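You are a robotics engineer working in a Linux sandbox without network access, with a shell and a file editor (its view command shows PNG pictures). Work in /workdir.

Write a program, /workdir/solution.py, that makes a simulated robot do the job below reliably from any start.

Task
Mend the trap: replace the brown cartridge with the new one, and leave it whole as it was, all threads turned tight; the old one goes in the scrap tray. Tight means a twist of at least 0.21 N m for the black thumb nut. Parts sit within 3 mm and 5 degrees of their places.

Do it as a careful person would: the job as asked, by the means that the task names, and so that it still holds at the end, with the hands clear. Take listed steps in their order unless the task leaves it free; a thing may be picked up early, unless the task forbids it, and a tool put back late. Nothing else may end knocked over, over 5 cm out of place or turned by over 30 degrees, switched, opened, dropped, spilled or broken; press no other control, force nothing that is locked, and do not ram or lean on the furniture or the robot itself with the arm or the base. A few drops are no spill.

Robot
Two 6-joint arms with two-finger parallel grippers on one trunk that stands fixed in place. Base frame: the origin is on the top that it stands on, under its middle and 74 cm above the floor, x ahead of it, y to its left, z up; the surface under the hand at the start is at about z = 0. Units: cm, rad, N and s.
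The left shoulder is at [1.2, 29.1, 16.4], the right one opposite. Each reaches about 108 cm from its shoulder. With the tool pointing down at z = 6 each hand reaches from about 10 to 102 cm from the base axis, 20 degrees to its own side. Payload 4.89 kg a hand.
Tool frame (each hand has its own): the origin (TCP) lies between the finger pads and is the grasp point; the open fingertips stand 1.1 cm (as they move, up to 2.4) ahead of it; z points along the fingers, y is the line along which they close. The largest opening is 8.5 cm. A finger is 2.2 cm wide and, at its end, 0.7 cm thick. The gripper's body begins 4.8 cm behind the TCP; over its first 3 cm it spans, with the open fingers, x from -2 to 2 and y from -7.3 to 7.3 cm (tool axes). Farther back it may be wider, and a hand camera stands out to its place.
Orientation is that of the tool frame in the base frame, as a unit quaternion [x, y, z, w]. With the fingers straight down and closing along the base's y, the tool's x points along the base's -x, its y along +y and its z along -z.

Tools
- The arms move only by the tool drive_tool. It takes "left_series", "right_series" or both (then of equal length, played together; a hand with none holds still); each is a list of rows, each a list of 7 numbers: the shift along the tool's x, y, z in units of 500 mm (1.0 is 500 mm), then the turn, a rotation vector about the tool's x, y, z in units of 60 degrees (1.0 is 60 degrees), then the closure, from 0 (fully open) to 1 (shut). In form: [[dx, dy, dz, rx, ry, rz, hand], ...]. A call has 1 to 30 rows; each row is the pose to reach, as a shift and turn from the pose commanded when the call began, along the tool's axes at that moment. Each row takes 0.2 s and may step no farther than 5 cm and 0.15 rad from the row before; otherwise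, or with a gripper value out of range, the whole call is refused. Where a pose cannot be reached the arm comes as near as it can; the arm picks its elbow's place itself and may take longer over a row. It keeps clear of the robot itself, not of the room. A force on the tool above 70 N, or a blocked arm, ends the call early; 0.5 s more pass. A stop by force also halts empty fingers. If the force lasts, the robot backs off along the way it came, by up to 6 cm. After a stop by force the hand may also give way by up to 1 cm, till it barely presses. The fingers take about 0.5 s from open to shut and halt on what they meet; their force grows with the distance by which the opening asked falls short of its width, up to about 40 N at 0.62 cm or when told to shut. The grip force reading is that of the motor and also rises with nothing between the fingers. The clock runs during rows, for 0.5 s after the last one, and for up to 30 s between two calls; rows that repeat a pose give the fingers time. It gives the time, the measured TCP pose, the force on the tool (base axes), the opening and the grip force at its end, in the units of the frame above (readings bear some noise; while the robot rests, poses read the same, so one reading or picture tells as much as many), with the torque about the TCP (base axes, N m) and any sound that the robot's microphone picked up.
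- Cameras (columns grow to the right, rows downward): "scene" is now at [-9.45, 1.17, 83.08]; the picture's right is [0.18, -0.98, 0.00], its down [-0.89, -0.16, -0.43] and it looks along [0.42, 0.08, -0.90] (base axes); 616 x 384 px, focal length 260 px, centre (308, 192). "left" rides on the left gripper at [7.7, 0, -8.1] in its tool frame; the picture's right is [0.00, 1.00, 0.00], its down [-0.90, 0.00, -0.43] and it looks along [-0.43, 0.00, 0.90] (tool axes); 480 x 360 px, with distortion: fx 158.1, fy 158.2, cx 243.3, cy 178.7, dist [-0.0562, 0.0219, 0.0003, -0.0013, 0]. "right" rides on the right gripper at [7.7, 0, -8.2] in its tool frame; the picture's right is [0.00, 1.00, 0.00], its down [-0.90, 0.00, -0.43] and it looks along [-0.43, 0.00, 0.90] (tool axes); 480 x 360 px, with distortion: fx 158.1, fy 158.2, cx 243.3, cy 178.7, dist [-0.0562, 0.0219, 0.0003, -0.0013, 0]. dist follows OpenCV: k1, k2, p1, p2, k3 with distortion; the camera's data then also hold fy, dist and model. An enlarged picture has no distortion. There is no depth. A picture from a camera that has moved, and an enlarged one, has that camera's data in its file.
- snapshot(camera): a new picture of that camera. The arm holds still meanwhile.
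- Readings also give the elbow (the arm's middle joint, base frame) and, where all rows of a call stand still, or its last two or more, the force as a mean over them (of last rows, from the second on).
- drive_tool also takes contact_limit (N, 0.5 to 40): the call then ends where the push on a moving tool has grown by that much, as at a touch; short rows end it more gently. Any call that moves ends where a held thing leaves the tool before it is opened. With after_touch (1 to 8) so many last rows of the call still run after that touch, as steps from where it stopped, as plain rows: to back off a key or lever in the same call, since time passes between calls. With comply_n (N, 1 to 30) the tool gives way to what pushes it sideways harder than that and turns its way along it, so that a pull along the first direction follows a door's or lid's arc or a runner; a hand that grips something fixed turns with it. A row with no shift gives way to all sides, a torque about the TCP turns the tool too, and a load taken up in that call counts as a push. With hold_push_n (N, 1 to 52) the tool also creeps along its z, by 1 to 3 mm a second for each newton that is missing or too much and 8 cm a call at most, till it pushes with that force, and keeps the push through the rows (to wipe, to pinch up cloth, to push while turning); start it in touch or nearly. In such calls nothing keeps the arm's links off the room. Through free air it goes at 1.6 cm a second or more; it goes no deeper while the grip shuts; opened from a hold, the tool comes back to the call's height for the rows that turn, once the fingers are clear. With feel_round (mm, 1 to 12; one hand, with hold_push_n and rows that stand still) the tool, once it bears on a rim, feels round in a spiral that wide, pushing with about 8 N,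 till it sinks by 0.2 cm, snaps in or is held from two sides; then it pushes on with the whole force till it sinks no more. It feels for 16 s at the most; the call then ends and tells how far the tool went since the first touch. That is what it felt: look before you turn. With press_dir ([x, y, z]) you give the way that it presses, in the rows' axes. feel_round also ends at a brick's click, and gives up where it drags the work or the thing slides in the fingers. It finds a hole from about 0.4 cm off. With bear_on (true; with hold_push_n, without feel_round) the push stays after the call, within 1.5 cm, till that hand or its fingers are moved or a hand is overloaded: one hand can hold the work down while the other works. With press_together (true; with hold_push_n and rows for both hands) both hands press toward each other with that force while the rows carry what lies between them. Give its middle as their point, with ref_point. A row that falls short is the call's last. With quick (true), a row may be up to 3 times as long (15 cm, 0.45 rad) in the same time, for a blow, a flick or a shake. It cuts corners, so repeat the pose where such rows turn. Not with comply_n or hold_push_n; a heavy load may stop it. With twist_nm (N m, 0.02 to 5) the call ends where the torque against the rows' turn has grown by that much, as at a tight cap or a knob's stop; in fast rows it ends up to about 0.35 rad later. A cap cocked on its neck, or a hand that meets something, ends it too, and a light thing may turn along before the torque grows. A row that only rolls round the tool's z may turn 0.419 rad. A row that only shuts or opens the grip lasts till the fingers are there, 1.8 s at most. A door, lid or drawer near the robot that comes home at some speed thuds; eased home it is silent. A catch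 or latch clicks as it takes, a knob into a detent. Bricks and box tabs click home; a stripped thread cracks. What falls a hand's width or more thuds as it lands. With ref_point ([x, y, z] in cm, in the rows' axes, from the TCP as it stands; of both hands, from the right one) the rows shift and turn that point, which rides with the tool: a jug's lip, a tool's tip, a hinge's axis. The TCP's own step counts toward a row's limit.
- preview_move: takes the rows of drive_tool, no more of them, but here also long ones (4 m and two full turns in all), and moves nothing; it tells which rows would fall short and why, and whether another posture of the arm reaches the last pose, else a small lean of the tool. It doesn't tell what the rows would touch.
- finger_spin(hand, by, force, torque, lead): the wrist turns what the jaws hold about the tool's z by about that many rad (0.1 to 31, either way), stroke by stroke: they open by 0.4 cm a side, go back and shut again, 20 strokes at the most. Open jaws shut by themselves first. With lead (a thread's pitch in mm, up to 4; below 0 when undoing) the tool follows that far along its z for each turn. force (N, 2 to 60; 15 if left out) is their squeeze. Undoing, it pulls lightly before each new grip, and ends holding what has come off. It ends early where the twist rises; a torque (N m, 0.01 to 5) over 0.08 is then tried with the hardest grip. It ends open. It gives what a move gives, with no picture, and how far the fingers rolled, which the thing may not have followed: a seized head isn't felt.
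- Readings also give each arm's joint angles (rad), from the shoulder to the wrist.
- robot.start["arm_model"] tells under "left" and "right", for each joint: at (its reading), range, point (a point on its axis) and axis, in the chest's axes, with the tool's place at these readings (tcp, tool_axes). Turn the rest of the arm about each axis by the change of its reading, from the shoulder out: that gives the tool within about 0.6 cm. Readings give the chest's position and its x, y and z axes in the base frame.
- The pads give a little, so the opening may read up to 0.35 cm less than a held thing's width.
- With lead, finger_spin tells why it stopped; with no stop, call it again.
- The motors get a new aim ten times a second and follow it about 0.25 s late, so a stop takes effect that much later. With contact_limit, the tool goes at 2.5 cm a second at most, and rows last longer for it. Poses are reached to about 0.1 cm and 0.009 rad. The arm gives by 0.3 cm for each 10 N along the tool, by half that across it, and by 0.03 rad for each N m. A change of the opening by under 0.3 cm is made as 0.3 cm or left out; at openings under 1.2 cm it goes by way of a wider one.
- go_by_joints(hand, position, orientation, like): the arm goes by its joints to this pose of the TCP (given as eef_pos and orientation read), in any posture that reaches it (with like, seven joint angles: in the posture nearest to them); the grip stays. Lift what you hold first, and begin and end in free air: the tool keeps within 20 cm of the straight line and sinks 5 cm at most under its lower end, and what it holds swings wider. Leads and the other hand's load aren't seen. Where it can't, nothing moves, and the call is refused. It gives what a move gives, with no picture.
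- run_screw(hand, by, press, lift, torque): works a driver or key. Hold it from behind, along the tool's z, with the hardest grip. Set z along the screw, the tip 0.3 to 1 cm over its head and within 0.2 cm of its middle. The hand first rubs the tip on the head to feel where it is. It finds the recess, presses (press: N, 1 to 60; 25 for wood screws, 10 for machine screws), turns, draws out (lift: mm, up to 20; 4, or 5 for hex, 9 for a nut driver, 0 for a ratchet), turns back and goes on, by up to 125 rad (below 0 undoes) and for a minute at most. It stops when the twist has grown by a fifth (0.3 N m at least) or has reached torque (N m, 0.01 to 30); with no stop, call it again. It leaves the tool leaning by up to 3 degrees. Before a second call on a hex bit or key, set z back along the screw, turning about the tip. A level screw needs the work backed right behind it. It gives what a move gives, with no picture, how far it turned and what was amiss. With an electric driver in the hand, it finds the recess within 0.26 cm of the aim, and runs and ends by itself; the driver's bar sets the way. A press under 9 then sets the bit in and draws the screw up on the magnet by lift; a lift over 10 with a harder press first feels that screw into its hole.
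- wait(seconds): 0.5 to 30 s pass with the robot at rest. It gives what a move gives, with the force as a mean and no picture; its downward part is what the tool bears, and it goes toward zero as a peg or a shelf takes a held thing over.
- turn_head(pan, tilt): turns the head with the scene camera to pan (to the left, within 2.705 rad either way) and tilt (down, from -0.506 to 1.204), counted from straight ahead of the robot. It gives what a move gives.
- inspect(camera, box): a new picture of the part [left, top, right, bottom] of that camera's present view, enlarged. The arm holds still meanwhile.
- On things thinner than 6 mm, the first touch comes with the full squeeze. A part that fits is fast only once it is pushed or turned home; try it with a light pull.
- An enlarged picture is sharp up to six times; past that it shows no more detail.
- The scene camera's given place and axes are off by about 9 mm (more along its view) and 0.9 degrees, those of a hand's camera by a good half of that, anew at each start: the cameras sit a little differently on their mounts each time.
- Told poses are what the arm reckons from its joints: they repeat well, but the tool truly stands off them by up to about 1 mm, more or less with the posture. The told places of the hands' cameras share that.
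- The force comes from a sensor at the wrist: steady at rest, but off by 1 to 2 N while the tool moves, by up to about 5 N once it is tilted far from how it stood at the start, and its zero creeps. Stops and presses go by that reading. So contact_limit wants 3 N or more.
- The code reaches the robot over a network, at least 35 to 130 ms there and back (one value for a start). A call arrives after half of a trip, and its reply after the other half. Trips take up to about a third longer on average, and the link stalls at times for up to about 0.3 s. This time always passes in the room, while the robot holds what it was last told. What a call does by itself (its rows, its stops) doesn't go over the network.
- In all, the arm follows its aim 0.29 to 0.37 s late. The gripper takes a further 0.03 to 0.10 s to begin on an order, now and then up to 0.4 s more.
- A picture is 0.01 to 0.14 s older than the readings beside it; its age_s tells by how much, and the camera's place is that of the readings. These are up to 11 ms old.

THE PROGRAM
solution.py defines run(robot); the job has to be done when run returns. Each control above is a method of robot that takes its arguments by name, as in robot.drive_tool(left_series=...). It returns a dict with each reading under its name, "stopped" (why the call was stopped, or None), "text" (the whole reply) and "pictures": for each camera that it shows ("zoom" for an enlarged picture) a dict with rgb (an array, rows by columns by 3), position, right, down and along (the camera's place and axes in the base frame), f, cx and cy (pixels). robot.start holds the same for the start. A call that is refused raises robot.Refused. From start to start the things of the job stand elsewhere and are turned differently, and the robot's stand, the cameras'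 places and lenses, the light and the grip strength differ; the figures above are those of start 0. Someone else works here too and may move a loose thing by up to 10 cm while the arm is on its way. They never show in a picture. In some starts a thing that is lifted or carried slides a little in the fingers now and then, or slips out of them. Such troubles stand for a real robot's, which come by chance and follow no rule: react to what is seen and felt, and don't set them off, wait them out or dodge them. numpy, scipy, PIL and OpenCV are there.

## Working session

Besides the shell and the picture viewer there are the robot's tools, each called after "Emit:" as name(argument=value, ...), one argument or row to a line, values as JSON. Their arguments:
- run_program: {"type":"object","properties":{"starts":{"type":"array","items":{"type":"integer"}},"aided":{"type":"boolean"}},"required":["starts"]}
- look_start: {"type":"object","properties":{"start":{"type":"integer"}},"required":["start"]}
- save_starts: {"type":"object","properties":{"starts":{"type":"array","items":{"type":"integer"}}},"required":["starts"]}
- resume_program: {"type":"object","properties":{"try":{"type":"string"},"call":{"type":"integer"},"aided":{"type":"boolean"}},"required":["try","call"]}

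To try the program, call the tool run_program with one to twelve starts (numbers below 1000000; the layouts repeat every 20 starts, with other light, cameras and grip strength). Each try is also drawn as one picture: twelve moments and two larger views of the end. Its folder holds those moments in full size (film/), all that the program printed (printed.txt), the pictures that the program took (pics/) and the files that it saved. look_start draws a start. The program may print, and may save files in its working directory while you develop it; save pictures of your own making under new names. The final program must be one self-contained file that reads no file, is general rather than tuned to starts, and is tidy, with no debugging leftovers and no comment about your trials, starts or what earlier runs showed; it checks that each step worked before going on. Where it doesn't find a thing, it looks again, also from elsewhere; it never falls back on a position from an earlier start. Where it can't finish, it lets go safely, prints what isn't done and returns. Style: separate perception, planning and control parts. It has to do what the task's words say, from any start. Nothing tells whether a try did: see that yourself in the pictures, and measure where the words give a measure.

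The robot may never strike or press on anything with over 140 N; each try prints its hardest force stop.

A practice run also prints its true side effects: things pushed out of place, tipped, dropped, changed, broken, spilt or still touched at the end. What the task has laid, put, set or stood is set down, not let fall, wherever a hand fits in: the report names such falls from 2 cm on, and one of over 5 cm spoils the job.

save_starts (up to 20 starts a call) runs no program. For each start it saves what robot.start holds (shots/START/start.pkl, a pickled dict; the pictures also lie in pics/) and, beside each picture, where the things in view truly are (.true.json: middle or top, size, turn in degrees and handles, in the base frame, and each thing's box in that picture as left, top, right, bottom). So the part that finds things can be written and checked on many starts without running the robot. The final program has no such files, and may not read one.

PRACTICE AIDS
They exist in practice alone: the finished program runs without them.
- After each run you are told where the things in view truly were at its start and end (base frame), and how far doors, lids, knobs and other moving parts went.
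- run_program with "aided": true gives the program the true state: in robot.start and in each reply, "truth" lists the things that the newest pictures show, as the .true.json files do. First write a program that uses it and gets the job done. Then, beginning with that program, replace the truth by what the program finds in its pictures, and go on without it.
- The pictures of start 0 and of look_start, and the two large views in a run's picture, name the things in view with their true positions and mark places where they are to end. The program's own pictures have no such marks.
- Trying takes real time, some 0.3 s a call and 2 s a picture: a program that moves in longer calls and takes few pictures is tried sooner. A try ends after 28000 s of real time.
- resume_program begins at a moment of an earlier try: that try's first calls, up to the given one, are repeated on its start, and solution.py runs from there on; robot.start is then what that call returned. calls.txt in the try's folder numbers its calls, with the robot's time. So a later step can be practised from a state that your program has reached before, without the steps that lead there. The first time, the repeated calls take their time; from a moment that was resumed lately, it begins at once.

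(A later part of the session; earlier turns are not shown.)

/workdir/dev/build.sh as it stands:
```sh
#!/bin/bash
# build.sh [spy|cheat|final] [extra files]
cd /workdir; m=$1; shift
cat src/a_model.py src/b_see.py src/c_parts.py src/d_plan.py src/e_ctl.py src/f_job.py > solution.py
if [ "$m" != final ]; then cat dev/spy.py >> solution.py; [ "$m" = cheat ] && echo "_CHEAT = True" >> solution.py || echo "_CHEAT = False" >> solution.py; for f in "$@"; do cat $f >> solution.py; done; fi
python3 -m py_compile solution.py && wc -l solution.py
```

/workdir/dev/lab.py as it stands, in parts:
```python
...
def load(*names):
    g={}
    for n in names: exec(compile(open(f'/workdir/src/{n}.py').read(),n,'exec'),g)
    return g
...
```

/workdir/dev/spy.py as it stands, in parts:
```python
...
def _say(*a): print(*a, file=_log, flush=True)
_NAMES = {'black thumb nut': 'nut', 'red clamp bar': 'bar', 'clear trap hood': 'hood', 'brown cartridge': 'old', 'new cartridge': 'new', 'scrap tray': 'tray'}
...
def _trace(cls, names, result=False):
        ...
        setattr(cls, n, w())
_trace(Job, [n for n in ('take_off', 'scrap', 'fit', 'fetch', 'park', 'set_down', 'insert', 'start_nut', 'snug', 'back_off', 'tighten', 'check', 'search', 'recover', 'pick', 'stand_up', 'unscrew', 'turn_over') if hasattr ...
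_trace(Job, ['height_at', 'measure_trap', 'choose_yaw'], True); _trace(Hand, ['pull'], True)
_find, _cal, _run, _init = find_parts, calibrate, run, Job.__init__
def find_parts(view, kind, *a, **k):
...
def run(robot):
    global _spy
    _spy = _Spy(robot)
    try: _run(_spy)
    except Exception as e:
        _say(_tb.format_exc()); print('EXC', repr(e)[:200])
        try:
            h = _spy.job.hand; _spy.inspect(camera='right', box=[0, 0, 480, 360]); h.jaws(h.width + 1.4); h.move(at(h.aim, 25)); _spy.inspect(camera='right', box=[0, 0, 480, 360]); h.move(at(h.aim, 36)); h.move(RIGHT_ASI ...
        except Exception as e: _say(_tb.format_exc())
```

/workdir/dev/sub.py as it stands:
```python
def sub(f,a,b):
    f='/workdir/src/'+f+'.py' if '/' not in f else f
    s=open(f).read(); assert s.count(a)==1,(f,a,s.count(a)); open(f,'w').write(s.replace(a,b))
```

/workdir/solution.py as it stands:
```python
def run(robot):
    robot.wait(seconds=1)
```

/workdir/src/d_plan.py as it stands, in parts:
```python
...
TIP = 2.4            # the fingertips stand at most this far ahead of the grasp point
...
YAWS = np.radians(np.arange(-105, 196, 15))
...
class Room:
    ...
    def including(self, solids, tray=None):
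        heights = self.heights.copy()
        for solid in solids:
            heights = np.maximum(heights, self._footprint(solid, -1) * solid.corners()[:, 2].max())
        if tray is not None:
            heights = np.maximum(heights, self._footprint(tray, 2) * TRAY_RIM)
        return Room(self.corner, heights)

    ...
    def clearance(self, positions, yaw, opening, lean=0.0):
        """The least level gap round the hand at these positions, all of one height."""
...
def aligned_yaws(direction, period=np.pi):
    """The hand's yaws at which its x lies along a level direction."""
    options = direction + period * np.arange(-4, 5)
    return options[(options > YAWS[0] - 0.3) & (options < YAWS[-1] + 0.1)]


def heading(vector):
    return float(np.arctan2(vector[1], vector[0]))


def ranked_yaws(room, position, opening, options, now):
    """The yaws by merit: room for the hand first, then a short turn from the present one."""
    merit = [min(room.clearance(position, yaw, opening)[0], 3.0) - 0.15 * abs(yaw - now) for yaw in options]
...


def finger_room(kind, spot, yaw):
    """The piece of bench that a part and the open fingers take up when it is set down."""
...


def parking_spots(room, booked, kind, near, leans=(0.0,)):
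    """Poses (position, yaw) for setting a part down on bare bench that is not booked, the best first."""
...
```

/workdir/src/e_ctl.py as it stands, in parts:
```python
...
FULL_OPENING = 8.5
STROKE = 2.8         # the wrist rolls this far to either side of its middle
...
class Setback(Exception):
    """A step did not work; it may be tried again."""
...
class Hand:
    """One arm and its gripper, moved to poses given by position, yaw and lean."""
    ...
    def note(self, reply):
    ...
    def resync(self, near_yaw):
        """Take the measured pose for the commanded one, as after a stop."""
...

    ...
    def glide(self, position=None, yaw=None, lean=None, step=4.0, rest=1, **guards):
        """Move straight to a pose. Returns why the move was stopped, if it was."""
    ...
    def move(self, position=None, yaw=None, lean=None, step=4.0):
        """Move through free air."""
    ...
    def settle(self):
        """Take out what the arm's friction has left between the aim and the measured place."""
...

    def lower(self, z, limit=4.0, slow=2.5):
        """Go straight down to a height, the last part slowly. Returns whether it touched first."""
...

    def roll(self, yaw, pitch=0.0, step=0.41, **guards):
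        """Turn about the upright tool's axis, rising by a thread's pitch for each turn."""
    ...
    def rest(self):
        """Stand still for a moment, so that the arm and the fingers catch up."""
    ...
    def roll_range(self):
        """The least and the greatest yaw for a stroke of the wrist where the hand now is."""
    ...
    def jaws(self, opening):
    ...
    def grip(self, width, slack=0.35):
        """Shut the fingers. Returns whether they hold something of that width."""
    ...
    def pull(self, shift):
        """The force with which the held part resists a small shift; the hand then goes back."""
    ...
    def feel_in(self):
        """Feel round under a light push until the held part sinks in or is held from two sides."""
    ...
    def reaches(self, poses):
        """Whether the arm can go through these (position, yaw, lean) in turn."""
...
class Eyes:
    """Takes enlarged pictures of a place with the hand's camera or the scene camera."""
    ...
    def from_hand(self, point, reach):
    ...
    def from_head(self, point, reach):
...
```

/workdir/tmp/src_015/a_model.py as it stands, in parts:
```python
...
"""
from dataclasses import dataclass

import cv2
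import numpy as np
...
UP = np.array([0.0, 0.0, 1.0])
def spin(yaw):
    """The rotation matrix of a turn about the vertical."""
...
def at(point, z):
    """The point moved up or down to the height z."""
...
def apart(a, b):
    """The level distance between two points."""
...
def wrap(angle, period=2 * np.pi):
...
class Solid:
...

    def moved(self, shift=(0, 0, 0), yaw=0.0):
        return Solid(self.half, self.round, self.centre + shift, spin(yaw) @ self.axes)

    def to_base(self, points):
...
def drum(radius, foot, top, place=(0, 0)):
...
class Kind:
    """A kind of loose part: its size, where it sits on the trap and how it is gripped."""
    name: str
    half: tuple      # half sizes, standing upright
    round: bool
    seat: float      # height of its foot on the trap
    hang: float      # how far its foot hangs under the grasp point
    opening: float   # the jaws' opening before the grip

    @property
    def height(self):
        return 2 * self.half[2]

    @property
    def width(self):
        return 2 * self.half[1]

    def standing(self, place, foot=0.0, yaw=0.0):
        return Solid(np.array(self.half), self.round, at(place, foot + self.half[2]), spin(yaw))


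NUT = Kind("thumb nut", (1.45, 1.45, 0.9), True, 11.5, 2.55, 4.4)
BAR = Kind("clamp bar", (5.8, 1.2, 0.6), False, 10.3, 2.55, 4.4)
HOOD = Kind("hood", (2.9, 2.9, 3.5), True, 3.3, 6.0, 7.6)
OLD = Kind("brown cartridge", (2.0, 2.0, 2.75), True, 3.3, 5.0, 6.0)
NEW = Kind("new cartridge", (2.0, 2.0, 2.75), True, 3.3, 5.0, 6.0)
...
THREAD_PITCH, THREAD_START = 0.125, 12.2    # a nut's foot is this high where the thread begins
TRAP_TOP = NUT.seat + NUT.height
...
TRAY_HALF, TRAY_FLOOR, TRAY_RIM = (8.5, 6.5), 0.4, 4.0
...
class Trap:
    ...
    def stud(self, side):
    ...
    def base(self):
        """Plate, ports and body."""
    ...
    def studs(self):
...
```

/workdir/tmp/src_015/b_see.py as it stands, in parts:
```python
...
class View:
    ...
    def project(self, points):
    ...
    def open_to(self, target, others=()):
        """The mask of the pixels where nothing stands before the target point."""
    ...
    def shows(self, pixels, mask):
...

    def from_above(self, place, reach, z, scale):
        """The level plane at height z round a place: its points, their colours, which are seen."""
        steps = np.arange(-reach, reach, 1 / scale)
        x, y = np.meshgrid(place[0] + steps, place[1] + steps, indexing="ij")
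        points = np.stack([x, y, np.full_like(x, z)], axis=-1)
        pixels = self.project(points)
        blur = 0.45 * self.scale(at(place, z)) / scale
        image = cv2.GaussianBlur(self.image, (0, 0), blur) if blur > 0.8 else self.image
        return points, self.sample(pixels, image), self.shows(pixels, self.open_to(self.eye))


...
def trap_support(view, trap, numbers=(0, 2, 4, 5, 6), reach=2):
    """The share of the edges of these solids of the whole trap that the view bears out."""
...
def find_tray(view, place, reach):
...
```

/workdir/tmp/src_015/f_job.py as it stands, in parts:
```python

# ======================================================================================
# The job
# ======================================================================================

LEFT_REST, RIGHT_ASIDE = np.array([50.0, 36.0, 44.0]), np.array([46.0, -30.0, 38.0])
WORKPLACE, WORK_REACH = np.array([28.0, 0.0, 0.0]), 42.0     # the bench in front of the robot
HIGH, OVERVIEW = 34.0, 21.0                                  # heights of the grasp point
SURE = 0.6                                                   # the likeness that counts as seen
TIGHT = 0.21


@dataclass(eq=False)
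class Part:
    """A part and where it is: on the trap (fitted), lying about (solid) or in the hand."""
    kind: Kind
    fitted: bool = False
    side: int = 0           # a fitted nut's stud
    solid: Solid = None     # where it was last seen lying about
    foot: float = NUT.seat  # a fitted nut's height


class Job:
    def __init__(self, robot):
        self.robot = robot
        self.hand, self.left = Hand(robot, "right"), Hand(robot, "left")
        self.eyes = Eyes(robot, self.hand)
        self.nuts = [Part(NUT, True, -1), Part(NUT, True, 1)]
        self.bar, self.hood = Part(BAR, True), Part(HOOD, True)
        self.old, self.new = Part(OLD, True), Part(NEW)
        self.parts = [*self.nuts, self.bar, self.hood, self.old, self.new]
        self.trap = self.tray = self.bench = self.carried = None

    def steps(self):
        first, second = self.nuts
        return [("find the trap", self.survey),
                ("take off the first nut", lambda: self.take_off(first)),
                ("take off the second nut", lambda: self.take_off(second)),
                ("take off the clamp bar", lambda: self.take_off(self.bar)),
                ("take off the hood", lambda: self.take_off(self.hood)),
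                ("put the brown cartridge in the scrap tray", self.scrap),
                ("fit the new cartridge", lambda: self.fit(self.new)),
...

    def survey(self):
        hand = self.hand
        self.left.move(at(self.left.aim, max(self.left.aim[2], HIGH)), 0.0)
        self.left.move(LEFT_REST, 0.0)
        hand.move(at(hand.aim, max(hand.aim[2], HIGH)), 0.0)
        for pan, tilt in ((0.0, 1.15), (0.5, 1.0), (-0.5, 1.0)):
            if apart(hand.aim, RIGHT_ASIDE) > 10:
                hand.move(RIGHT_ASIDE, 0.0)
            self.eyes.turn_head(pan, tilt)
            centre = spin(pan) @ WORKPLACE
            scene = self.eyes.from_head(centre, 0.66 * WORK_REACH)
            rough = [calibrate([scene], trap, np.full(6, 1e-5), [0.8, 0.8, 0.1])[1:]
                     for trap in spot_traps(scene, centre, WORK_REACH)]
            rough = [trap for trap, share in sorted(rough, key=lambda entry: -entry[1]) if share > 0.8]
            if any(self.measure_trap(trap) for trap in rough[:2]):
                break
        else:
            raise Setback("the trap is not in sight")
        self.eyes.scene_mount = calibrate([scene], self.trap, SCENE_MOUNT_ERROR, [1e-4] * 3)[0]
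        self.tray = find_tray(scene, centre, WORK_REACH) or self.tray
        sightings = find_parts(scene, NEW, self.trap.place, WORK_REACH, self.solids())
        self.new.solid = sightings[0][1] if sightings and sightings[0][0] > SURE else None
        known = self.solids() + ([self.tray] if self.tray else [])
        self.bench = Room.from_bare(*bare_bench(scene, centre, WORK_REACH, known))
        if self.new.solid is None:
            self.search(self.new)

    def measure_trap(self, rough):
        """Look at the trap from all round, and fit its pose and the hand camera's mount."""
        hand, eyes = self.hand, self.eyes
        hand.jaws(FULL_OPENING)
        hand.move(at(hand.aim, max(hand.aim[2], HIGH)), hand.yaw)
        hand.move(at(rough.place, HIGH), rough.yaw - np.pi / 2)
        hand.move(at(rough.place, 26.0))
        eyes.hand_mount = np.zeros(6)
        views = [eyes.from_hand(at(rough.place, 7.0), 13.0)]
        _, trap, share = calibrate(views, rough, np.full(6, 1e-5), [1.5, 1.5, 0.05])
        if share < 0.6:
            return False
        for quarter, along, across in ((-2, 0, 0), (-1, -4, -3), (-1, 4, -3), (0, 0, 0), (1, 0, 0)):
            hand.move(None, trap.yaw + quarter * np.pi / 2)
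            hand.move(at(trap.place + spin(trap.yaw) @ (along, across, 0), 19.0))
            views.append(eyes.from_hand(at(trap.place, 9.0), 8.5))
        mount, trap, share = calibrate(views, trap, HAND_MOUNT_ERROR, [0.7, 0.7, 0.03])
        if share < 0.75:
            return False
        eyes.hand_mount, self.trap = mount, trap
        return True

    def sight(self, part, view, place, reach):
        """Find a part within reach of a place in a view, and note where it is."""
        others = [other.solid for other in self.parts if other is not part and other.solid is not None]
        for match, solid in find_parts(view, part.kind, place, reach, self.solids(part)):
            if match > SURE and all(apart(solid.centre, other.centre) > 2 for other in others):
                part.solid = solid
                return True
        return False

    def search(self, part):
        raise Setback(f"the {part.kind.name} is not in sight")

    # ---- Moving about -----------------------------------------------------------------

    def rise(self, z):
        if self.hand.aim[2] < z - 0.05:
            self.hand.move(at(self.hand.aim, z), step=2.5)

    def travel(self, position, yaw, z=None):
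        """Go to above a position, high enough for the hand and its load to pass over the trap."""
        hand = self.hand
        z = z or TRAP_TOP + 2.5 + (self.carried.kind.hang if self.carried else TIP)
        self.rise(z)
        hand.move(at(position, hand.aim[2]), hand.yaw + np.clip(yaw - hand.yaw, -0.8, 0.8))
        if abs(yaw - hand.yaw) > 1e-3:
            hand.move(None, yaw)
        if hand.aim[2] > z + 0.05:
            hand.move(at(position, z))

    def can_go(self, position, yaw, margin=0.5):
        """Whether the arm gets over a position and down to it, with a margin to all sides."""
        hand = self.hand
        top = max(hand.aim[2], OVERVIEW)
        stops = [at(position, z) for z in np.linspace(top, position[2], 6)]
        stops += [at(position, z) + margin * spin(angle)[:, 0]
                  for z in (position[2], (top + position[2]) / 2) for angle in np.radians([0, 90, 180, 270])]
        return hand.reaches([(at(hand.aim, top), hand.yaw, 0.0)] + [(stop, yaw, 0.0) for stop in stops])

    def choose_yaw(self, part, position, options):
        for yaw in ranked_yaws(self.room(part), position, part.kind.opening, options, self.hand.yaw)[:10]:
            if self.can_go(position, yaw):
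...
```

View /workdir/tmp/a.png

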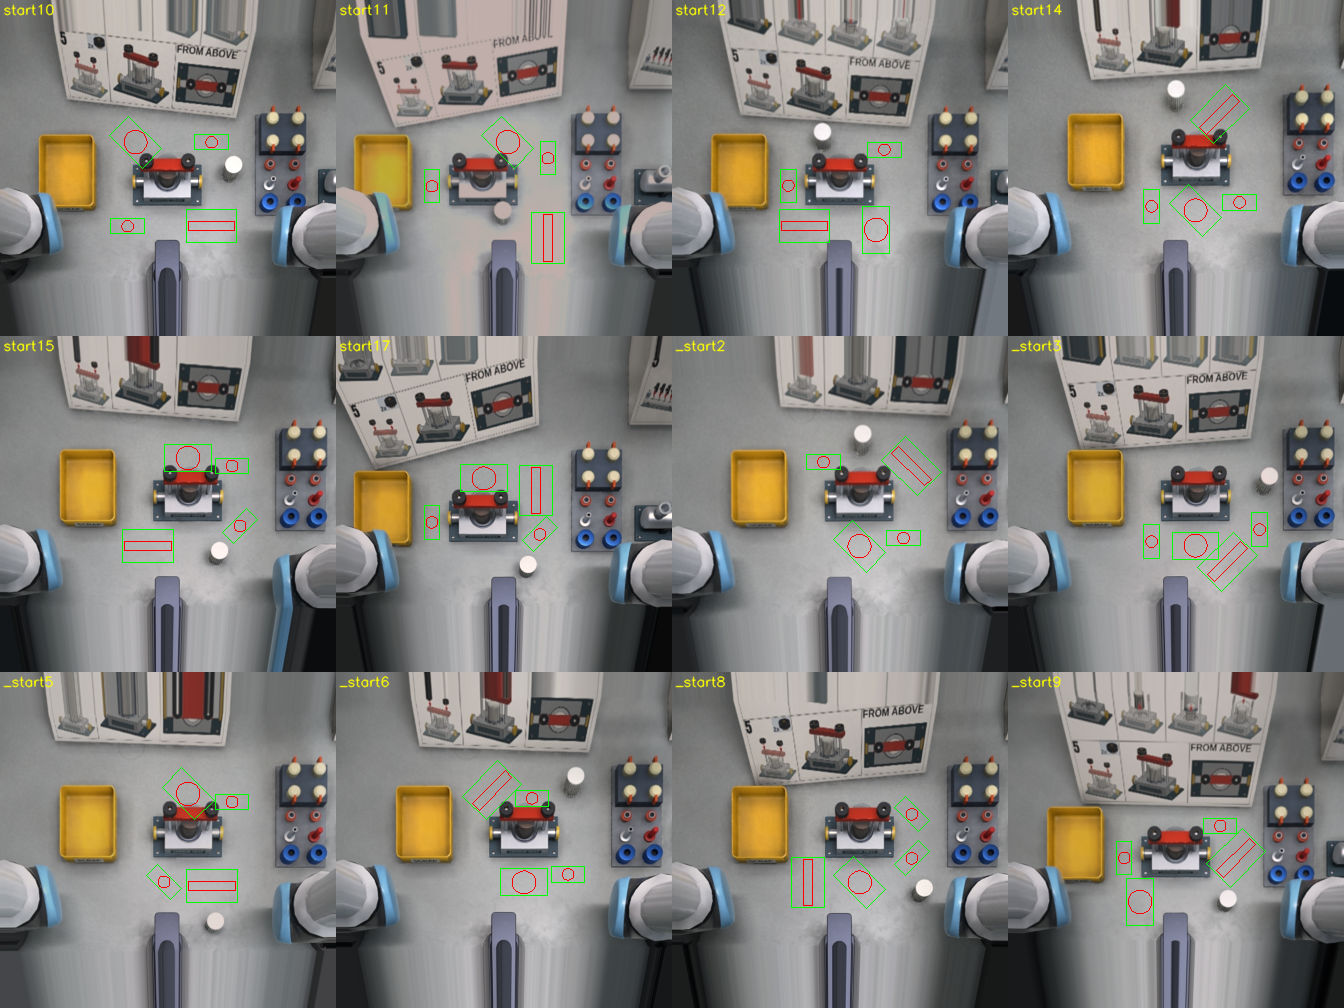

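```bash
cd /workdir && grep -h "twist_nm': 0.2}" runs/015*/log.txt | grep -c stopped; grep -h "twist_nm': 0.2}" runs/015*/log.txt | wc -l; grep -c feel_round runs/015*/log.txt | tr '\n' ' '; python3 - <<'E'
import sys; sys.path.insert(0,'dev')
from sub import sub
s=open('src/f_job.py').read()
survey=s[s.index('    def survey(self):'):s.index('    def sight(self')]
survey=survey.replace('''        if self.new.solid is None:
            self.search(self.new)
''','''        for part in self.parts:
            part.place = self.seat(part)
''').replace('''        eyes.hand_mount, self.trap = mount, trap
''','''        eyes.hand_mount, self.trap, self.easy_yaw = mount, trap, np.mean(hand.roll_range())
''')
new='''

# ======================================================================================
# The job
# ======================================================================================

LEFT_REST, RIGHT_ASIDE = np.array([50.0, 36.0, 44.0]), np.array([46.0, -30.0, 38.0])
WORKPLACE, WORK_REACH = np.array([28.0, 0.0, 0.0]), 42.0     # the bench in front of the robot
HIGH, LOOKOUT, OVERVIEW = 34.0, 26.0, 21.0                   # heights of the grasp point
SURE = 0.6                                                   # the likeness that counts as seen
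TIGHT = 0.21
ATTEMPTS = 6


@dataclass(eq=False)
class Part:
    """A part and where it is: on the trap, lying about, in the hand, or lost if none of these."""
    kind: Kind
    side: int = 0               # which stud a nut belongs on
    foot: float = None          # the height of its foot while it is on the trap
    solid: Solid = None         # its pose while it lies about
    place: np.ndarray = None    # where it was last known to be
    threaded: bool = False

    @property
    def fitted(self):
        return self.foot is not None

    @property
    def parked(self):
        return (self.solid is not None and self.solid.upright
                and self.solid.centre[2] < self.kind.half[2] + 0.1)

    def forget(self, place):
        self.foot, self.solid, self.place, self.threaded = None, None, place, False


class Job:
    def __init__(self, robot):
        self.robot = robot
        self.hand, self.left = Hand(robot, "right"), Hand(robot, "left")
        self.eyes = Eyes(robot, self.hand)
        self.nuts = [Part(NUT, side, NUT.seat) for side in (-1, 1)]
        self.bar, self.hood, self.old = (Part(kind, 0, kind.seat) for kind in (BAR, HOOD, OLD))
        self.new = Part(NEW)
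        self.parts = [*self.nuts, self.bar, self.hood, self.old, self.new]
        self.trap = self.tray = self.bench = self.carried = None
        self.easy_yaw = 0.0     # the yaw in the middle of the wrist's range over the trap

    def steps(self):
        first, second = self.nuts
        return [("find the trap", self.survey),
                ("take off the first nut", lambda: self.lay_aside(first)),
                ("take off the second nut", lambda: self.lay_aside(second)),
                ("take off the clamp bar", lambda: self.lay_aside(self.bar)),
                ("take off the hood", lambda: self.lay_aside(self.hood)),
                ("put the brown cartridge in the scrap tray", self.scrap),
                ("fit the new cartridge", lambda: self.fit(self.new)),
                ("fit the hood", lambda: self.fit(self.hood)),
                ("fit the clamp bar", lambda: self.fit(self.bar)),
                ("put on the second nut", lambda: self.start_nut(second)),
                ("put on the first nut", lambda: self.start_nut(first)),
                ("turn both nuts tight", self.fasten),
                ("check the trap and the scrap tray", self.check)]

    # ---- What stands where ------------------------------------------------------------

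    def seat(self, part):
        return self.trap.stud(part.side)

    def solids(self, without=None):
        parts = [part.kind.standing(self.seat(part), part.foot, self.trap.yaw) if part.fitted else part.solid
                 for part in self.parts if part is not without]
        return self.trap.base() + self.trap.studs() + [solid for solid in parts if solid is not None]

    def room(self, without=None):
        return self.bench.including(self.solids(without), self.tray)

'''+survey+'''    def sight(self, part, view, place, reach):
        """Find a part within reach of a place in a view, and note where it is."""
        others = [other.solid for other in self.parts if other is not part and other.solid is not None]
        for match, solid in find_parts(view, part.kind, place, reach, self.solids(part)):
            if match > SURE and all(apart(solid.centre, other.centre) > 2 for other in others):
                part.solid, part.place = solid, solid.centre
                return True
        return False

    def refresh(self, view):
        """Note in passing whether any part that lies about has been moved."""
        for part in self.parts:
            if part.solid is not None and view.takes_in(part.solid, self.solids(part)):
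                if not self.sight(part, view, part.solid.centre, 1.5):
                    self.sight(part, view, part.solid.centre, 12.0)

    def views_round(self, place):
        """Views of a place from two sides, of the whole bench, and then of the bench bit by bit."""
        corners = [self.trap.place + (x, y, 0) for x in (8, -10) for y in (-14, 14)]
        for number, spot in enumerate([place, place] + corners + corners):
            yaw = self.easy_yaw + np.pi / 2 * (-1) ** (number + (number > 5))
            if number == 2:
                self.travel(RIGHT_ASIDE, 0.0, RIGHT_ASIDE[2])
                yield self.eyes.from_head(WORKPLACE, 0.66 * WORK_REACH), WORKPLACE, WORK_REACH
            for stand in (spot, (spot + self.trap.place) / 2):
                if self.can_go(at(stand, LOOKOUT), yaw):
                    self.travel(stand, yaw, LOOKOUT)
                    yield self.eyes.from_hand(at(spot, 2.0), 17.0), spot, 19.0
                    break

    def search(self, part):
        return any(self.sight(part, *look) for look in self.views_round(part.place))

    def feel_for(self, part):
        """Feel whether a part is at its place on the trap, seated or not."""
        kind = part.kind
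        self.travel(self.seat(part), self.trap_yaw(), TRAP_TOP + kind.height + TIP + 1.0)
        foot = self.height_at(self.seat(part), kind.seat + kind.height) - kind.height
        part.foot = foot if foot > kind.seat - 0.3 else None
        return part.fitted

    def locate(self, part):
        """Find a part whose place is not known, by sight or by touch, whichever is likelier first."""
        if part.fitted or part.solid is not None:
            return
        ways = [self.search, self.feel_for]
        if apart(part.place, self.seat(part)) < 1.5:
            ways.reverse()
        if not any(way(part) for way in ways):
            raise Setback(f"the {part.kind.name} is not to be found")

    # ---- Moving about -----------------------------------------------------------------

    def rise(self, z):
        if self.hand.aim[2] < z - 0.05:
            self.hand.move(at(self.hand.aim, z), step=2.5)

    def travel(self, position, yaw, z=None):
        """Go to above a position, high enough for the hand and its load to pass over the trap.
        A wide turn is made at the end of the way that is farther from the trap."""
        hand = self.hand
        z = z or TRAP_TOP + 2.0 + (self.carried.kind.hang if self.carried else TIP)
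        self.rise(z)
        there = at(position, hand.aim[2])
        if abs(yaw - hand.yaw) > 0.8:
            early = float(np.clip(yaw, *hand.roll_range()))
            if (self.carried and apart(there, self.trap.place) < apart(hand.aim, self.trap.place)
                    and hand.reaches([(hand.aim, early, 0.0), (there, yaw, 0.0)])):
                hand.move(None, early)
            else:
                hand.move(there, hand.yaw + np.clip(yaw - hand.yaw, -0.8, 0.8))
                hand.move(None, yaw)
        if apart(hand.aim, there) + abs(yaw - hand.yaw) > 1e-3:
            hand.move(there, yaw)
        if hand.aim[2] > z + 0.05:
            hand.move(at(position, z))

    def can_go(self, position, yaw, margin=0.5):
        """Whether the arm gets over a position and down to it, with a margin to all sides."""
        hand = self.hand
        top = max(hand.aim[2], OVERVIEW, position[2])
        stops = [at(position, z) for z in np.linspace(top, position[2], 6)]
        stops += [at(position, z) + margin * spin(angle)[:, 0]
                  for z in (position[2], (top + position[2]) / 2) for angle in np.radians([0, 90, 180, 270])]
        return hand.reaches([(at(hand.aim, top), hand.yaw, 0.0)] + [(stop, yaw, 0.0) for stop in stops])

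    def choose_yaw(self, part, position, options):
        for yaw in ranked_yaws(self.room(part), position, part.kind.opening, options, self.hand.yaw)[:12]:
            if self.can_go(position, yaw):
                return yaw
        return None

    def trap_yaw(self):
        """The yaw at which the fingers close across the line of the studs."""
        return float(min(aligned_yaws(self.trap.yaw), key=lambda yaw: abs(yaw - self.easy_yaw)))

    def height_at(self, place, expected):
        """Feel with the shut fingertips how high the top is at a place."""
        hand = self.hand
        self.rise(expected + TIP + 3.0)
        hand.jaws(0)
        hand.move(at(place, hand.aim[2]))
        hand.lower(expected + TIP - 0.6, limit=5)
        height = hand.position[2] - TIP
        self.rise(hand.aim[2] + 1.5)
        return height

    # ---- Picking up and setting down --------------------------------------------------

    def take(self, part):
        self.locate(part)
        if not part.fitted:
            self.fetch(part)
        elif part.kind is NUT:
            self.unscrew(part)
        else:
            self.lift_off(part)

    def pick(self, part, position):
        hand, kind = self.hand, part.kind
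        hand.move(at(position, hand.aim[2]))
        hand.settle()
        part.forget(position)
        if hand.lower(position[2], limit=5, slow=0) or not hand.grip(kind.width):
            raise Setback(f"the fingers did not get hold of the {kind.name}")
        self.carried = part

    def lift_off(self, part):
        hand, kind = self.hand, part.kind
        self.travel(self.trap.place, self.trap_yaw())
        hand.jaws(FULL_OPENING)
        self.pick(part, at(self.trap.place, part.foot + kind.hang))
        if hand.glide(hand.aim + 3.0 * UP, step=0.5, contact_limit=20):
            raise Setback(f"the {kind.name} sticks")

    def fetch(self, part):
        """Take a part that lies about, looking again on the way in case it has been moved."""
        hand, kind = self.hand, part.kind
        hand.jaws(kind.opening)
        for _ in range(4):
            place = part.solid.centre
            options = YAWS if kind.round else aligned_yaws(heading(part.solid.axes[:, 0]))
            yaw = self.choose_yaw(part, at(place, kind.hang), options)
            if yaw is None:
                break
            self.travel(place, yaw, OVERVIEW)
            view = self.eyes.from_hand(place, 14.0)
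            self.refresh(view)
            if not self.sight(part, view, place, 12.0):
                break
            if apart(part.solid.centre, place) > 1.0:
                continue
            place = part.solid.centre
            hand.move(at(place, hand.aim[2]))
            if hand.lower(kind.height + 6.0, slow=0):
                break
            if not self.sight(part, self.eyes.from_hand(place, max(kind.half) + 3.0), place, 1.5):
                continue
            if not kind.round:
                hand.move(None, hand.yaw + wrap(heading(part.solid.axes[:, 0]) - hand.yaw, np.pi))
            return self.pick(part, at(part.solid.centre, kind.hang))
        part.forget(part.solid.centre)
        raise Setback(f"the hand cannot get at the {kind.name}")

    def set_down(self, position, yaw):
        """Lower the carried part until it stands, and let go of it."""
        hand, part = self.hand, self.carried
        self.travel(position, yaw)
        hand.lower(position[2] - 0.8)
        if hand.position[2] > position[2] + 1.5:
            raise Setback(f"something lies where the {part.kind.name} should go")
        hand.jaws(part.kind.opening)
        part.solid = part.kind.standing(hand.aim, position[2] - part.kind.hang, hand.yaw)
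        part.place, self.carried = hand.aim, None
        self.rise(part.solid.corners()[:, 2].max() + TIP + 2)

    def parking_spot(self, part):
        """Where to set a part down, leaving room for those that are yet to come off the trap."""
        room = self.room(part).including([self.tray] if self.tray else [])
        booked = [drum(4.5, 0.0, 1.0, self.new.solid.centre)] if self.new.solid is not None else []
        later = [other for other in (self.hood, self.bar) if other.fitted and self.old.fitted]
        for other in [other for other in later if other is not part] + [part]:
            spots = islice(parking_spots(room, booked, other.kind, self.trap.place), 60)
            spot = next((spot for spot in spots if self.can_go(*spot, margin=1.5)), None)
            booked += [finger_room(other.kind, *spot)] if spot else []
        if spot is None:
            raise Setback(f"there is no room for the {part.kind.name}")
        return spot

    def lay_aside(self, part):
        """Bring a part from wherever it is to stand on a free spot of the bench."""
        self.locate(part)
        if part.parked:
            return
        if part.fitted:
            self.travel(self.seat(part), self.trap_yaw(), OVERVIEW)
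            self.refresh(self.eyes.from_hand(self.trap.place, 22.0))
        spot = self.parking_spot(part)
        self.take(part)
        self.set_down(*spot)

    def tray_spot(self):
        for x, y in ((0, 0), (0, -1), (1, -1), (-1, -1), (1, 0), (-1, 0), (0, 1), (1, 1), (-1, 1)):
            position = at(self.tray.to_base(np.array([4.0 * x, 2.0 * y, 0])), TRAY_FLOOR + OLD.hang)
            yaw = self.choose_yaw(self.old, position, aligned_yaws(heading(self.tray.axes[:, 0]), np.pi / 2))
            if yaw is not None:
                return position, yaw
        raise Setback("the scrap tray is out of reach")

    def sight_tray(self, view, place, reach):
        tray = find_tray(view, place, reach + TRAY_HALF[0])
        self.tray = tray or self.tray
        return tray is not None

    def scrap(self):
        if not self.tray and not any(self.sight_tray(*look) for look in self.views_round(self.trap.place)):
            raise Setback("the scrap tray is not to be found")
        position, yaw = self.tray_spot()
        self.take(self.old)
        for _ in range(3):
            self.travel(position, yaw)
            place = self.tray.centre
            self.sight_tray(self.eyes.from_hand(place, 18.0), place, 14.0)
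            if apart(self.tray.centre, place) < 1.0:
                break
            position, yaw = self.tray_spot()
        self.set_down(position, yaw)

    # ---- Fitting parts ----------------------------------------------------------------

    def captive(self):
        """Whether the held part is stopped to both sides, as in its seat."""
        sideways = 0.35 * self.hand.aim_axes[:, 1]
        return self.hand.pull(sideways) + self.hand.pull(-sideways) > 5.0

    def insert(self, part, yaw, foot):
        """Take a part and lower it into its seat, feeling for the seat if it stops short."""
        hand, kind, place = self.hand, part.kind, self.seat(part)
        self.lay_aside(part)
        self.fetch(part)
        self.travel(place, yaw)
        hand.settle()
        if not hand.lower(foot + kind.hang - 0.4, limit=5, slow=3.5):
            raise Setback(f"the {kind.name} met nothing")
        if hand.position[2] > foot + kind.hang + 0.15:
            hand.feel_in()
            hand.glide(hand.aim + 0.25 * UP)
            if apart(hand.position, place) > 0.7 or not self.captive():
                raise Setback(f"the {kind.name} did not go into its seat")

    def fit(self, part):
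        kind = part.kind
        self.insert(part, self.trap_yaw(), kind.seat)
        self.hand.jaws(kind.opening)
        part.foot, part.place, self.carried = kind.seat, self.trap.place, None
        top = kind.seat + kind.height
        if abs(self.height_at(self.trap.place, top) - top) > 0.3:
            part.forget(self.trap.place)
            raise Setback(f"the {kind.name} does not sit right")

    # ---- The nuts ---------------------------------------------------------------------

    def grip_nut(self, nut, by):
        """Grip a nut on its stud, with the wrist set so that it can turn it by so much."""
        hand, position = self.hand, at(self.seat(nut), nut.foot + NUT.hang)
        there = apart(hand.aim, position) < 0.5 and hand.aim[2] < position[2] + 1.0
        low, high = hand.roll_range()
        if there and hand.held_width and low - 0.1 < hand.yaw + by < high + 0.1:
            return
        hand.jaws(NUT.opening)
        if not there:
            self.travel(position, np.clip(hand.yaw, self.easy_yaw - 2.2, self.easy_yaw + 2.2))
            low, high = hand.roll_range()
        hand.move(None, np.clip(hand.yaw, low - min(by, 0), high - max(by, 0)))
        blocked = not there and hand.lower(position[2], limit=5, slow=0)
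        if not blocked and np.abs(hand.position - position).max() > 0.1:
            hand.resync(hand.yaw)
            hand.move(position)
        if blocked or not hand.grip(NUT.width + 0.05):
            nut.forget(position)
            raise Setback("the fingers did not get hold of the nut")

    def turn_nut(self, nut, by, **guards):
        """Turn a nut (anticlockwise, which undoes it, if above 0). Returns why it stopped, if it did."""
        self.grip_nut(nut, by)
        start = self.hand.yaw
        stopped = self.hand.roll(start + by, THREAD_PITCH, **guards)
        risen = (self.hand.yaw - start) * THREAD_PITCH / (2 * np.pi)
        nut.foot = float(np.clip(nut.foot + risen, NUT.seat, THREAD_START))
        return stopped

    def on_thread(self):
        return self.hand.pull(0.3 * UP) > 4.0

    def unscrew(self, nut):
        hand = self.hand
        for _ in range(12):
            self.turn_nut(nut, 2 * STROKE)
            if nut.foot > THREAD_START - 1.5 * THREAD_PITCH and not self.on_thread():
                if not hand.glide(hand.aim + 1.5 * UP, step=0.25, contact_limit=8):
                    nut.forget(hand.aim)
                    self.carried = nut
                    return
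        raise Setback("the nut does not come off")

    def start_nut(self, nut):
        """Set a nut on its stud and turn it until it has caught the thread."""
        hand = self.hand
        if nut.threaded:
            return
        self.insert(nut, self.easy_yaw + 2.0, THREAD_START)
        hand.glide(hand.aim - 0.12 * UP)
        hand.roll(hand.roll_range()[0], THREAD_PITCH, twist_nm=0.2)
        self.carried = None
        for _ in range(3):
            nut.foot = THREAD_START - 0.05
            self.grip_nut(nut, -2 * STROKE)
            hand.glide(hand.aim - 0.1 * UP)
            if self.turn_nut(nut, -2 * STROKE, twist_nm=0.2):
                raise Setback("the nut sits askew on its thread")
            nut.threaded = self.on_thread()
            if nut.threaded:
                return
        raise Setback("the nut does not catch the thread")

    def run_down(self, nut, lowest=None):
        """Run a nut down to about a height, or else to just where it begins to bear."""
        for _ in range(12):
            if lowest and nut.foot < lowest + 0.5 * THREAD_PITCH:
                return
            if self.turn_nut(nut, -2 * STROKE, twist_nm=0.16):
                self.turn_nut(nut, 1.0)
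                if self.turn_nut(nut, -1.4, step=0.05, twist_nm=0.1):
                    return
        nut.threaded = False
        raise Setback("the nut does not come to bear")

    def level(self):
        """Bring both nuts to just above the level bar. The bar rocks on the hood, so each nut's
        seat is felt while the other nut stands a like way above its own."""
        first, second = self.nuts
        self.run_down(first, NUT.seat + 0.2)
        for nut, back in ((second, 3.2), (first, 2.2), (second, 0.5)):
            self.run_down(nut)
            self.turn_nut(nut, back)
        self.turn_nut(first, 0.5 - 2.2)

    def fasten(self):
        """Turn the nuts tight by turns, a little at a time, so that they share the load."""
        for nut in self.nuts:
            self.start_nut(nut)
        self.level()
        self.hand.jaws(NUT.opening)
        for nut in self.nuts:
            if abs(self.height_at(self.seat(nut), TRAP_TOP) - TRAP_TOP) > 0.3:
                nut.forget(self.seat(nut))
                raise Setback("a nut is not down on the bar")
        for by in (0.4, 0.3, 0.25, 0.25, 0.25):
            if all([self.turn_nut(nut, -by, step=0.05, twist_nm=2.5 * TIGHT) for nut in self.nuts]):
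                break
        for _ in range(4):
            self.hand.jaws(NUT.opening)
            if all([self.turn_nut(nut, -0.3, step=0.04, twist_nm=1.5 * TIGHT) for nut in self.nuts]):
                return
        raise Setback("the nuts do not get tight")

    # ---- Ending -----------------------------------------------------------------------

    def check(self):
        self.withdraw()
        self.travel(self.trap.place, self.trap_yaw() - np.pi / 2, OVERVIEW)
        view = self.eyes.from_hand(at(self.trap.place, 9.0), 8.5)
        if trap_support(view, self.trap, (4, 5, 6), 4) < 0.7:
            raise Setback("the trap does not look whole")

    def withdraw(self, z=OVERVIEW):
        """Let go of whatever the fingers rest on, and go up."""
        hand = self.hand
        if hand.closure == 1 and hand.width > 0.5:
            hand.jaws(hand.width + 1.5)
        self.rise(z)

    def recover(self):
        """After a setback, get the hand empty and clear."""
        hand, part = self.hand, self.carried
        hand.rest()
        hand.resync(hand.yaw)
        if part and not hand.held_width:
            part.forget(hand.position)
            self.carried = None
        if self.carried:
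            self.rise(OVERVIEW)
            self.set_down(*self.parking_spot(part))
        self.withdraw()

    def attempt(self, step):
        """Do a step, trying again after setbacks. Returns the last setback if it never works."""
        trouble = None
        for _ in range(ATTEMPTS):
            try:
                if trouble:
                    self.recover()
                return step()
            except (Setback, self.robot.Refused) as setback:
                trouble = setback
        return trouble

    def let_go(self):
        """Put down what is still in the hand, and get the hand clear."""
        if self.carried and self.attempt(self.recover):
            self.attempt(lambda: self.hand.lower(TIP + 0.2) and None)
            self.carried = None
        self.attempt(lambda: self.withdraw(HIGH))


def run(robot):
    job = Job(robot)
    steps = job.steps()
    for number, (_, step) in enumerate(steps):
        trouble = job.attempt(step)
        if trouble:
            print(f"Stopped: {trouble}. Not done: {'; '.join(name for name, _ in steps[number:])}.")
            break
    job.let_go()
'''
open('src/f_job.py','w').write(new)
sub('a_model','from dataclasses import dataclass\n','from dataclasses import dataclass\nfrom itertools import islice\n')
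sub('a_model','''    def moved(self, shift''','''    @property
    def upright(self):
        return self.axes[2, 2] > 0.9

    def moved(self, shift''')
sub('b_see','''    def from_above(self''','''    def takes_in(self, solid, others):
        """Whether the view would show nearly all of the solid."""
        return self.shows(self.project(solid.corners()), self.open_to(solid.centre, others)).mean() > 0.8

    def from_above(self''')
sub('dev/spy.py',"""('take_off', 'scrap', 'fit', 'fetch', 'park', 'set_down', 'insert', 'start_nut', 'snug', 'back_off', 'tighten', 'check', 'search', 'recover', 'pick', 'stand_up', 'unscrew', 'turn_over')""","""('lay_aside', 'scrap', 'fit', 'fetch', 'set_down', 'insert', 'start_nut', 'run_down', 'level', 'fasten', 'check', 'search', 'feel_for', 'recover', 'pick', 'tip_over', 'unscrew', 'lift_off', 'turn_nut', 'let_go', 'refresh')""")
sub('dev/spy.py',"""_trace(Job, ['height_at', 'measure_trap', 'choose_yaw'], True)""","""_sinit = Exception.__init__
def _sb(self, msg): _sinit(self, msg); _say('! SETBACK', msg); _setbacks.append(f'{_spy.n}:{msg}')
Setback.__init__ = _sb; _setbacks = []
_trace(Job, ['height_at', 'measure_trap', 'choose_yaw', 'parking_spot'], True)""")
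sub('dev/spy.py',"""    try: _run(_spy)
""","""    try:
        _run(_spy)
        if _setbacks: print(_setbacks[:6])
""")
E
cat > dev/measure.py <<'E'

_turn = Job.turn_nut
def _turn2(self, nut, by, **k):
    r = _turn(self, nut, by, **k)
    if abs(by) < 5 and _CHEAT: self.eyes.from_hand(self.hand.position - 2 * UP, 12)
    return r
Job.turn_nut = _turn2
_check = Job.check
def _check2(self):
    _check(self); h = self.hand; out = []
    for nut in self.nuts:
        h.jaws(NUT.opening); self.grip_nut(nut, -2); T = []
        for k in range(14):
            h.roll(h.yaw - 0.008); T.append(self.robot.wait(seconds=0.5)['right_torque'][2])
        self.eyes.from_hand(h.position - 2 * UP, 12); out.append([round(-t * 100) for t in T])
    for nut in self.nuts:
        h.jaws(NUT.opening); self.grip_nut(nut, -2)
        r = self.robot.finger_spin(hand='right', by=1.0, force=60, torque=0.35, lead=1.25); h.note(r); h.held_width = None; h.closure = 1 - h.width / FULL_OPENING; h.rest(); h.resync(h.yaw); self.eyes.from_hand(h.position - 2 * UP, 12)
    for nut in self.nuts[:1]:
        h.jaws(NUT.opening); self.grip_nut(nut, 2); T = []
        for k in range(14):
            h.roll(h.yaw + 0.008); T.append(self.robot.wait(seconds=0.5)['right_torque'][2])
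        self.eyes.from_hand(h.position - 2 * UP, 12); out.append([round(t * 100) for t in T])
    _say('TORQUES', out)
Job.check = _check2
E
cat > dev/topple.py <<'E'

def _topple(self):
    h = self.hand; rng = np.random.default_rng(int(abs(self.new.solid.centre[0]) * 10))
    def drop(part):
        self.take(part); spot, yaw = self.parking_spot(part)
        for spot, yaw in islice(parking_spots(self.room(part).including([self.tray]), [], HOOD, self.trap.place), 60):
            if h.reaches([(at(h.aim, 23), h.yaw, 0), (at(spot, 23), yaw, 0), (at(spot, 23), yaw, 1.3), (at(spot, 16), yaw, 1.3)]) and self.room(part).clearance(at(spot, 16), yaw, 7, 1.3)[0] > 1: break
        else: return self.set_down(spot, yaw)
        self.travel(spot, yaw, 23); h.move(None, None, 1.3); h.lower(16, slow=0); h.jaws(8.5); self.carried = None; h.rest(); h.move(at(h.aim, 24)); h.move(None, None, 0.0)
        self.eyes.from_hand(at(spot, 2), 17)
        key = {NUT: 'nut', BAR: 'bar', HOOD: 'hood', OLD: 'old', NEW: 'new'}[part.kind]
        T = sorted([x for x in _spy.truth if _NAMES[x['name']] == key], key=lambda x: apart(x['centre'], spot))
        if T:
            c = np.array(T[0]['centre']); part.solid = drum(3.5, 0, 5, c)
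            for y in (self.easy_yaw - 1.5, self.easy_yaw, self.easy_yaw + 1.5):
                if self.can_go(at(c, 14), y): self.travel(c, y, OVERVIEW); self.eyes.from_hand(c, 14); last = y
            h.jaws(part.kind.opening); h.lower(c[2] + 10.0, slow=0); self.eyes.from_hand(c, max(part.kind.half) + 3); self.rise(OVERVIEW)
    self.refresh = lambda view: None
    for part in (self.nuts[0], self.nuts[1], self.bar, self.hood, self.old, self.new):
        try:
            if part is self.nuts[1] or part is self.bar: self.take(part); self.set_down(at(self.tray.centre + (4.5 * (part is self.bar) - 2.5, -1, 0), 3.0), np.pi / 2)
            else: drop(part)
        except Setback: pass
        if self.carried: h.jaws(8.5); self.carried = None
    for look in self.views_round(self.trap.place): pass
Job.steps = lambda self: [("survey", self.survey), ("topple", lambda: _topple(self))]
E
dev/build.sh cheat dev/measure.py
```

```text
0
36
runs/015_start10/log.txt:2 runs/015_start11/log.txt:0 runs/015_start12/log.txt:1 runs/015_start14/log.txt:0 runs/015_start15/log.txt:0 runs/015_start17/log.txt:2 runs/015_start2/log.txt:0 runs/015_start3/log.txt:1 runs/015_start5/log.txt:0 runs/015_start6/log.txt:0 runs/015_start8/log.txt:1 runs/015_start9/log.txt:0 1594 solution.py
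```

```bash
cd /workdir && python3 - <<'E'
import pickle
for s in range(20):
    d=pickle.load(open(f'shots/{s}/start.pkl','rb')); print(s,int(round(d['right_eef_pos'][0]*100))%2,end='; ')
E
sed -i 's/^Job.steps = lambda self: \(.*\)$/_steps = Job.steps\nJob.steps = lambda self: \1 if int(round(self.robot.start["right_eef_pos"][0] * 100)) % 2 else _steps(self)/' dev/topple.py && dev/build.sh cheat dev/measure.py dev/topple.py
```

```text
0 0; 1 0; 2 1; 3 1; 4 0; 5 1; 6 1; 7 0; 8 1; 9 1; 10 1; 11 0; 12 1; 13 0; 14 1; 15 1; 16 0; 17 0; 18 0; 19 1; 1621 solution.py
```

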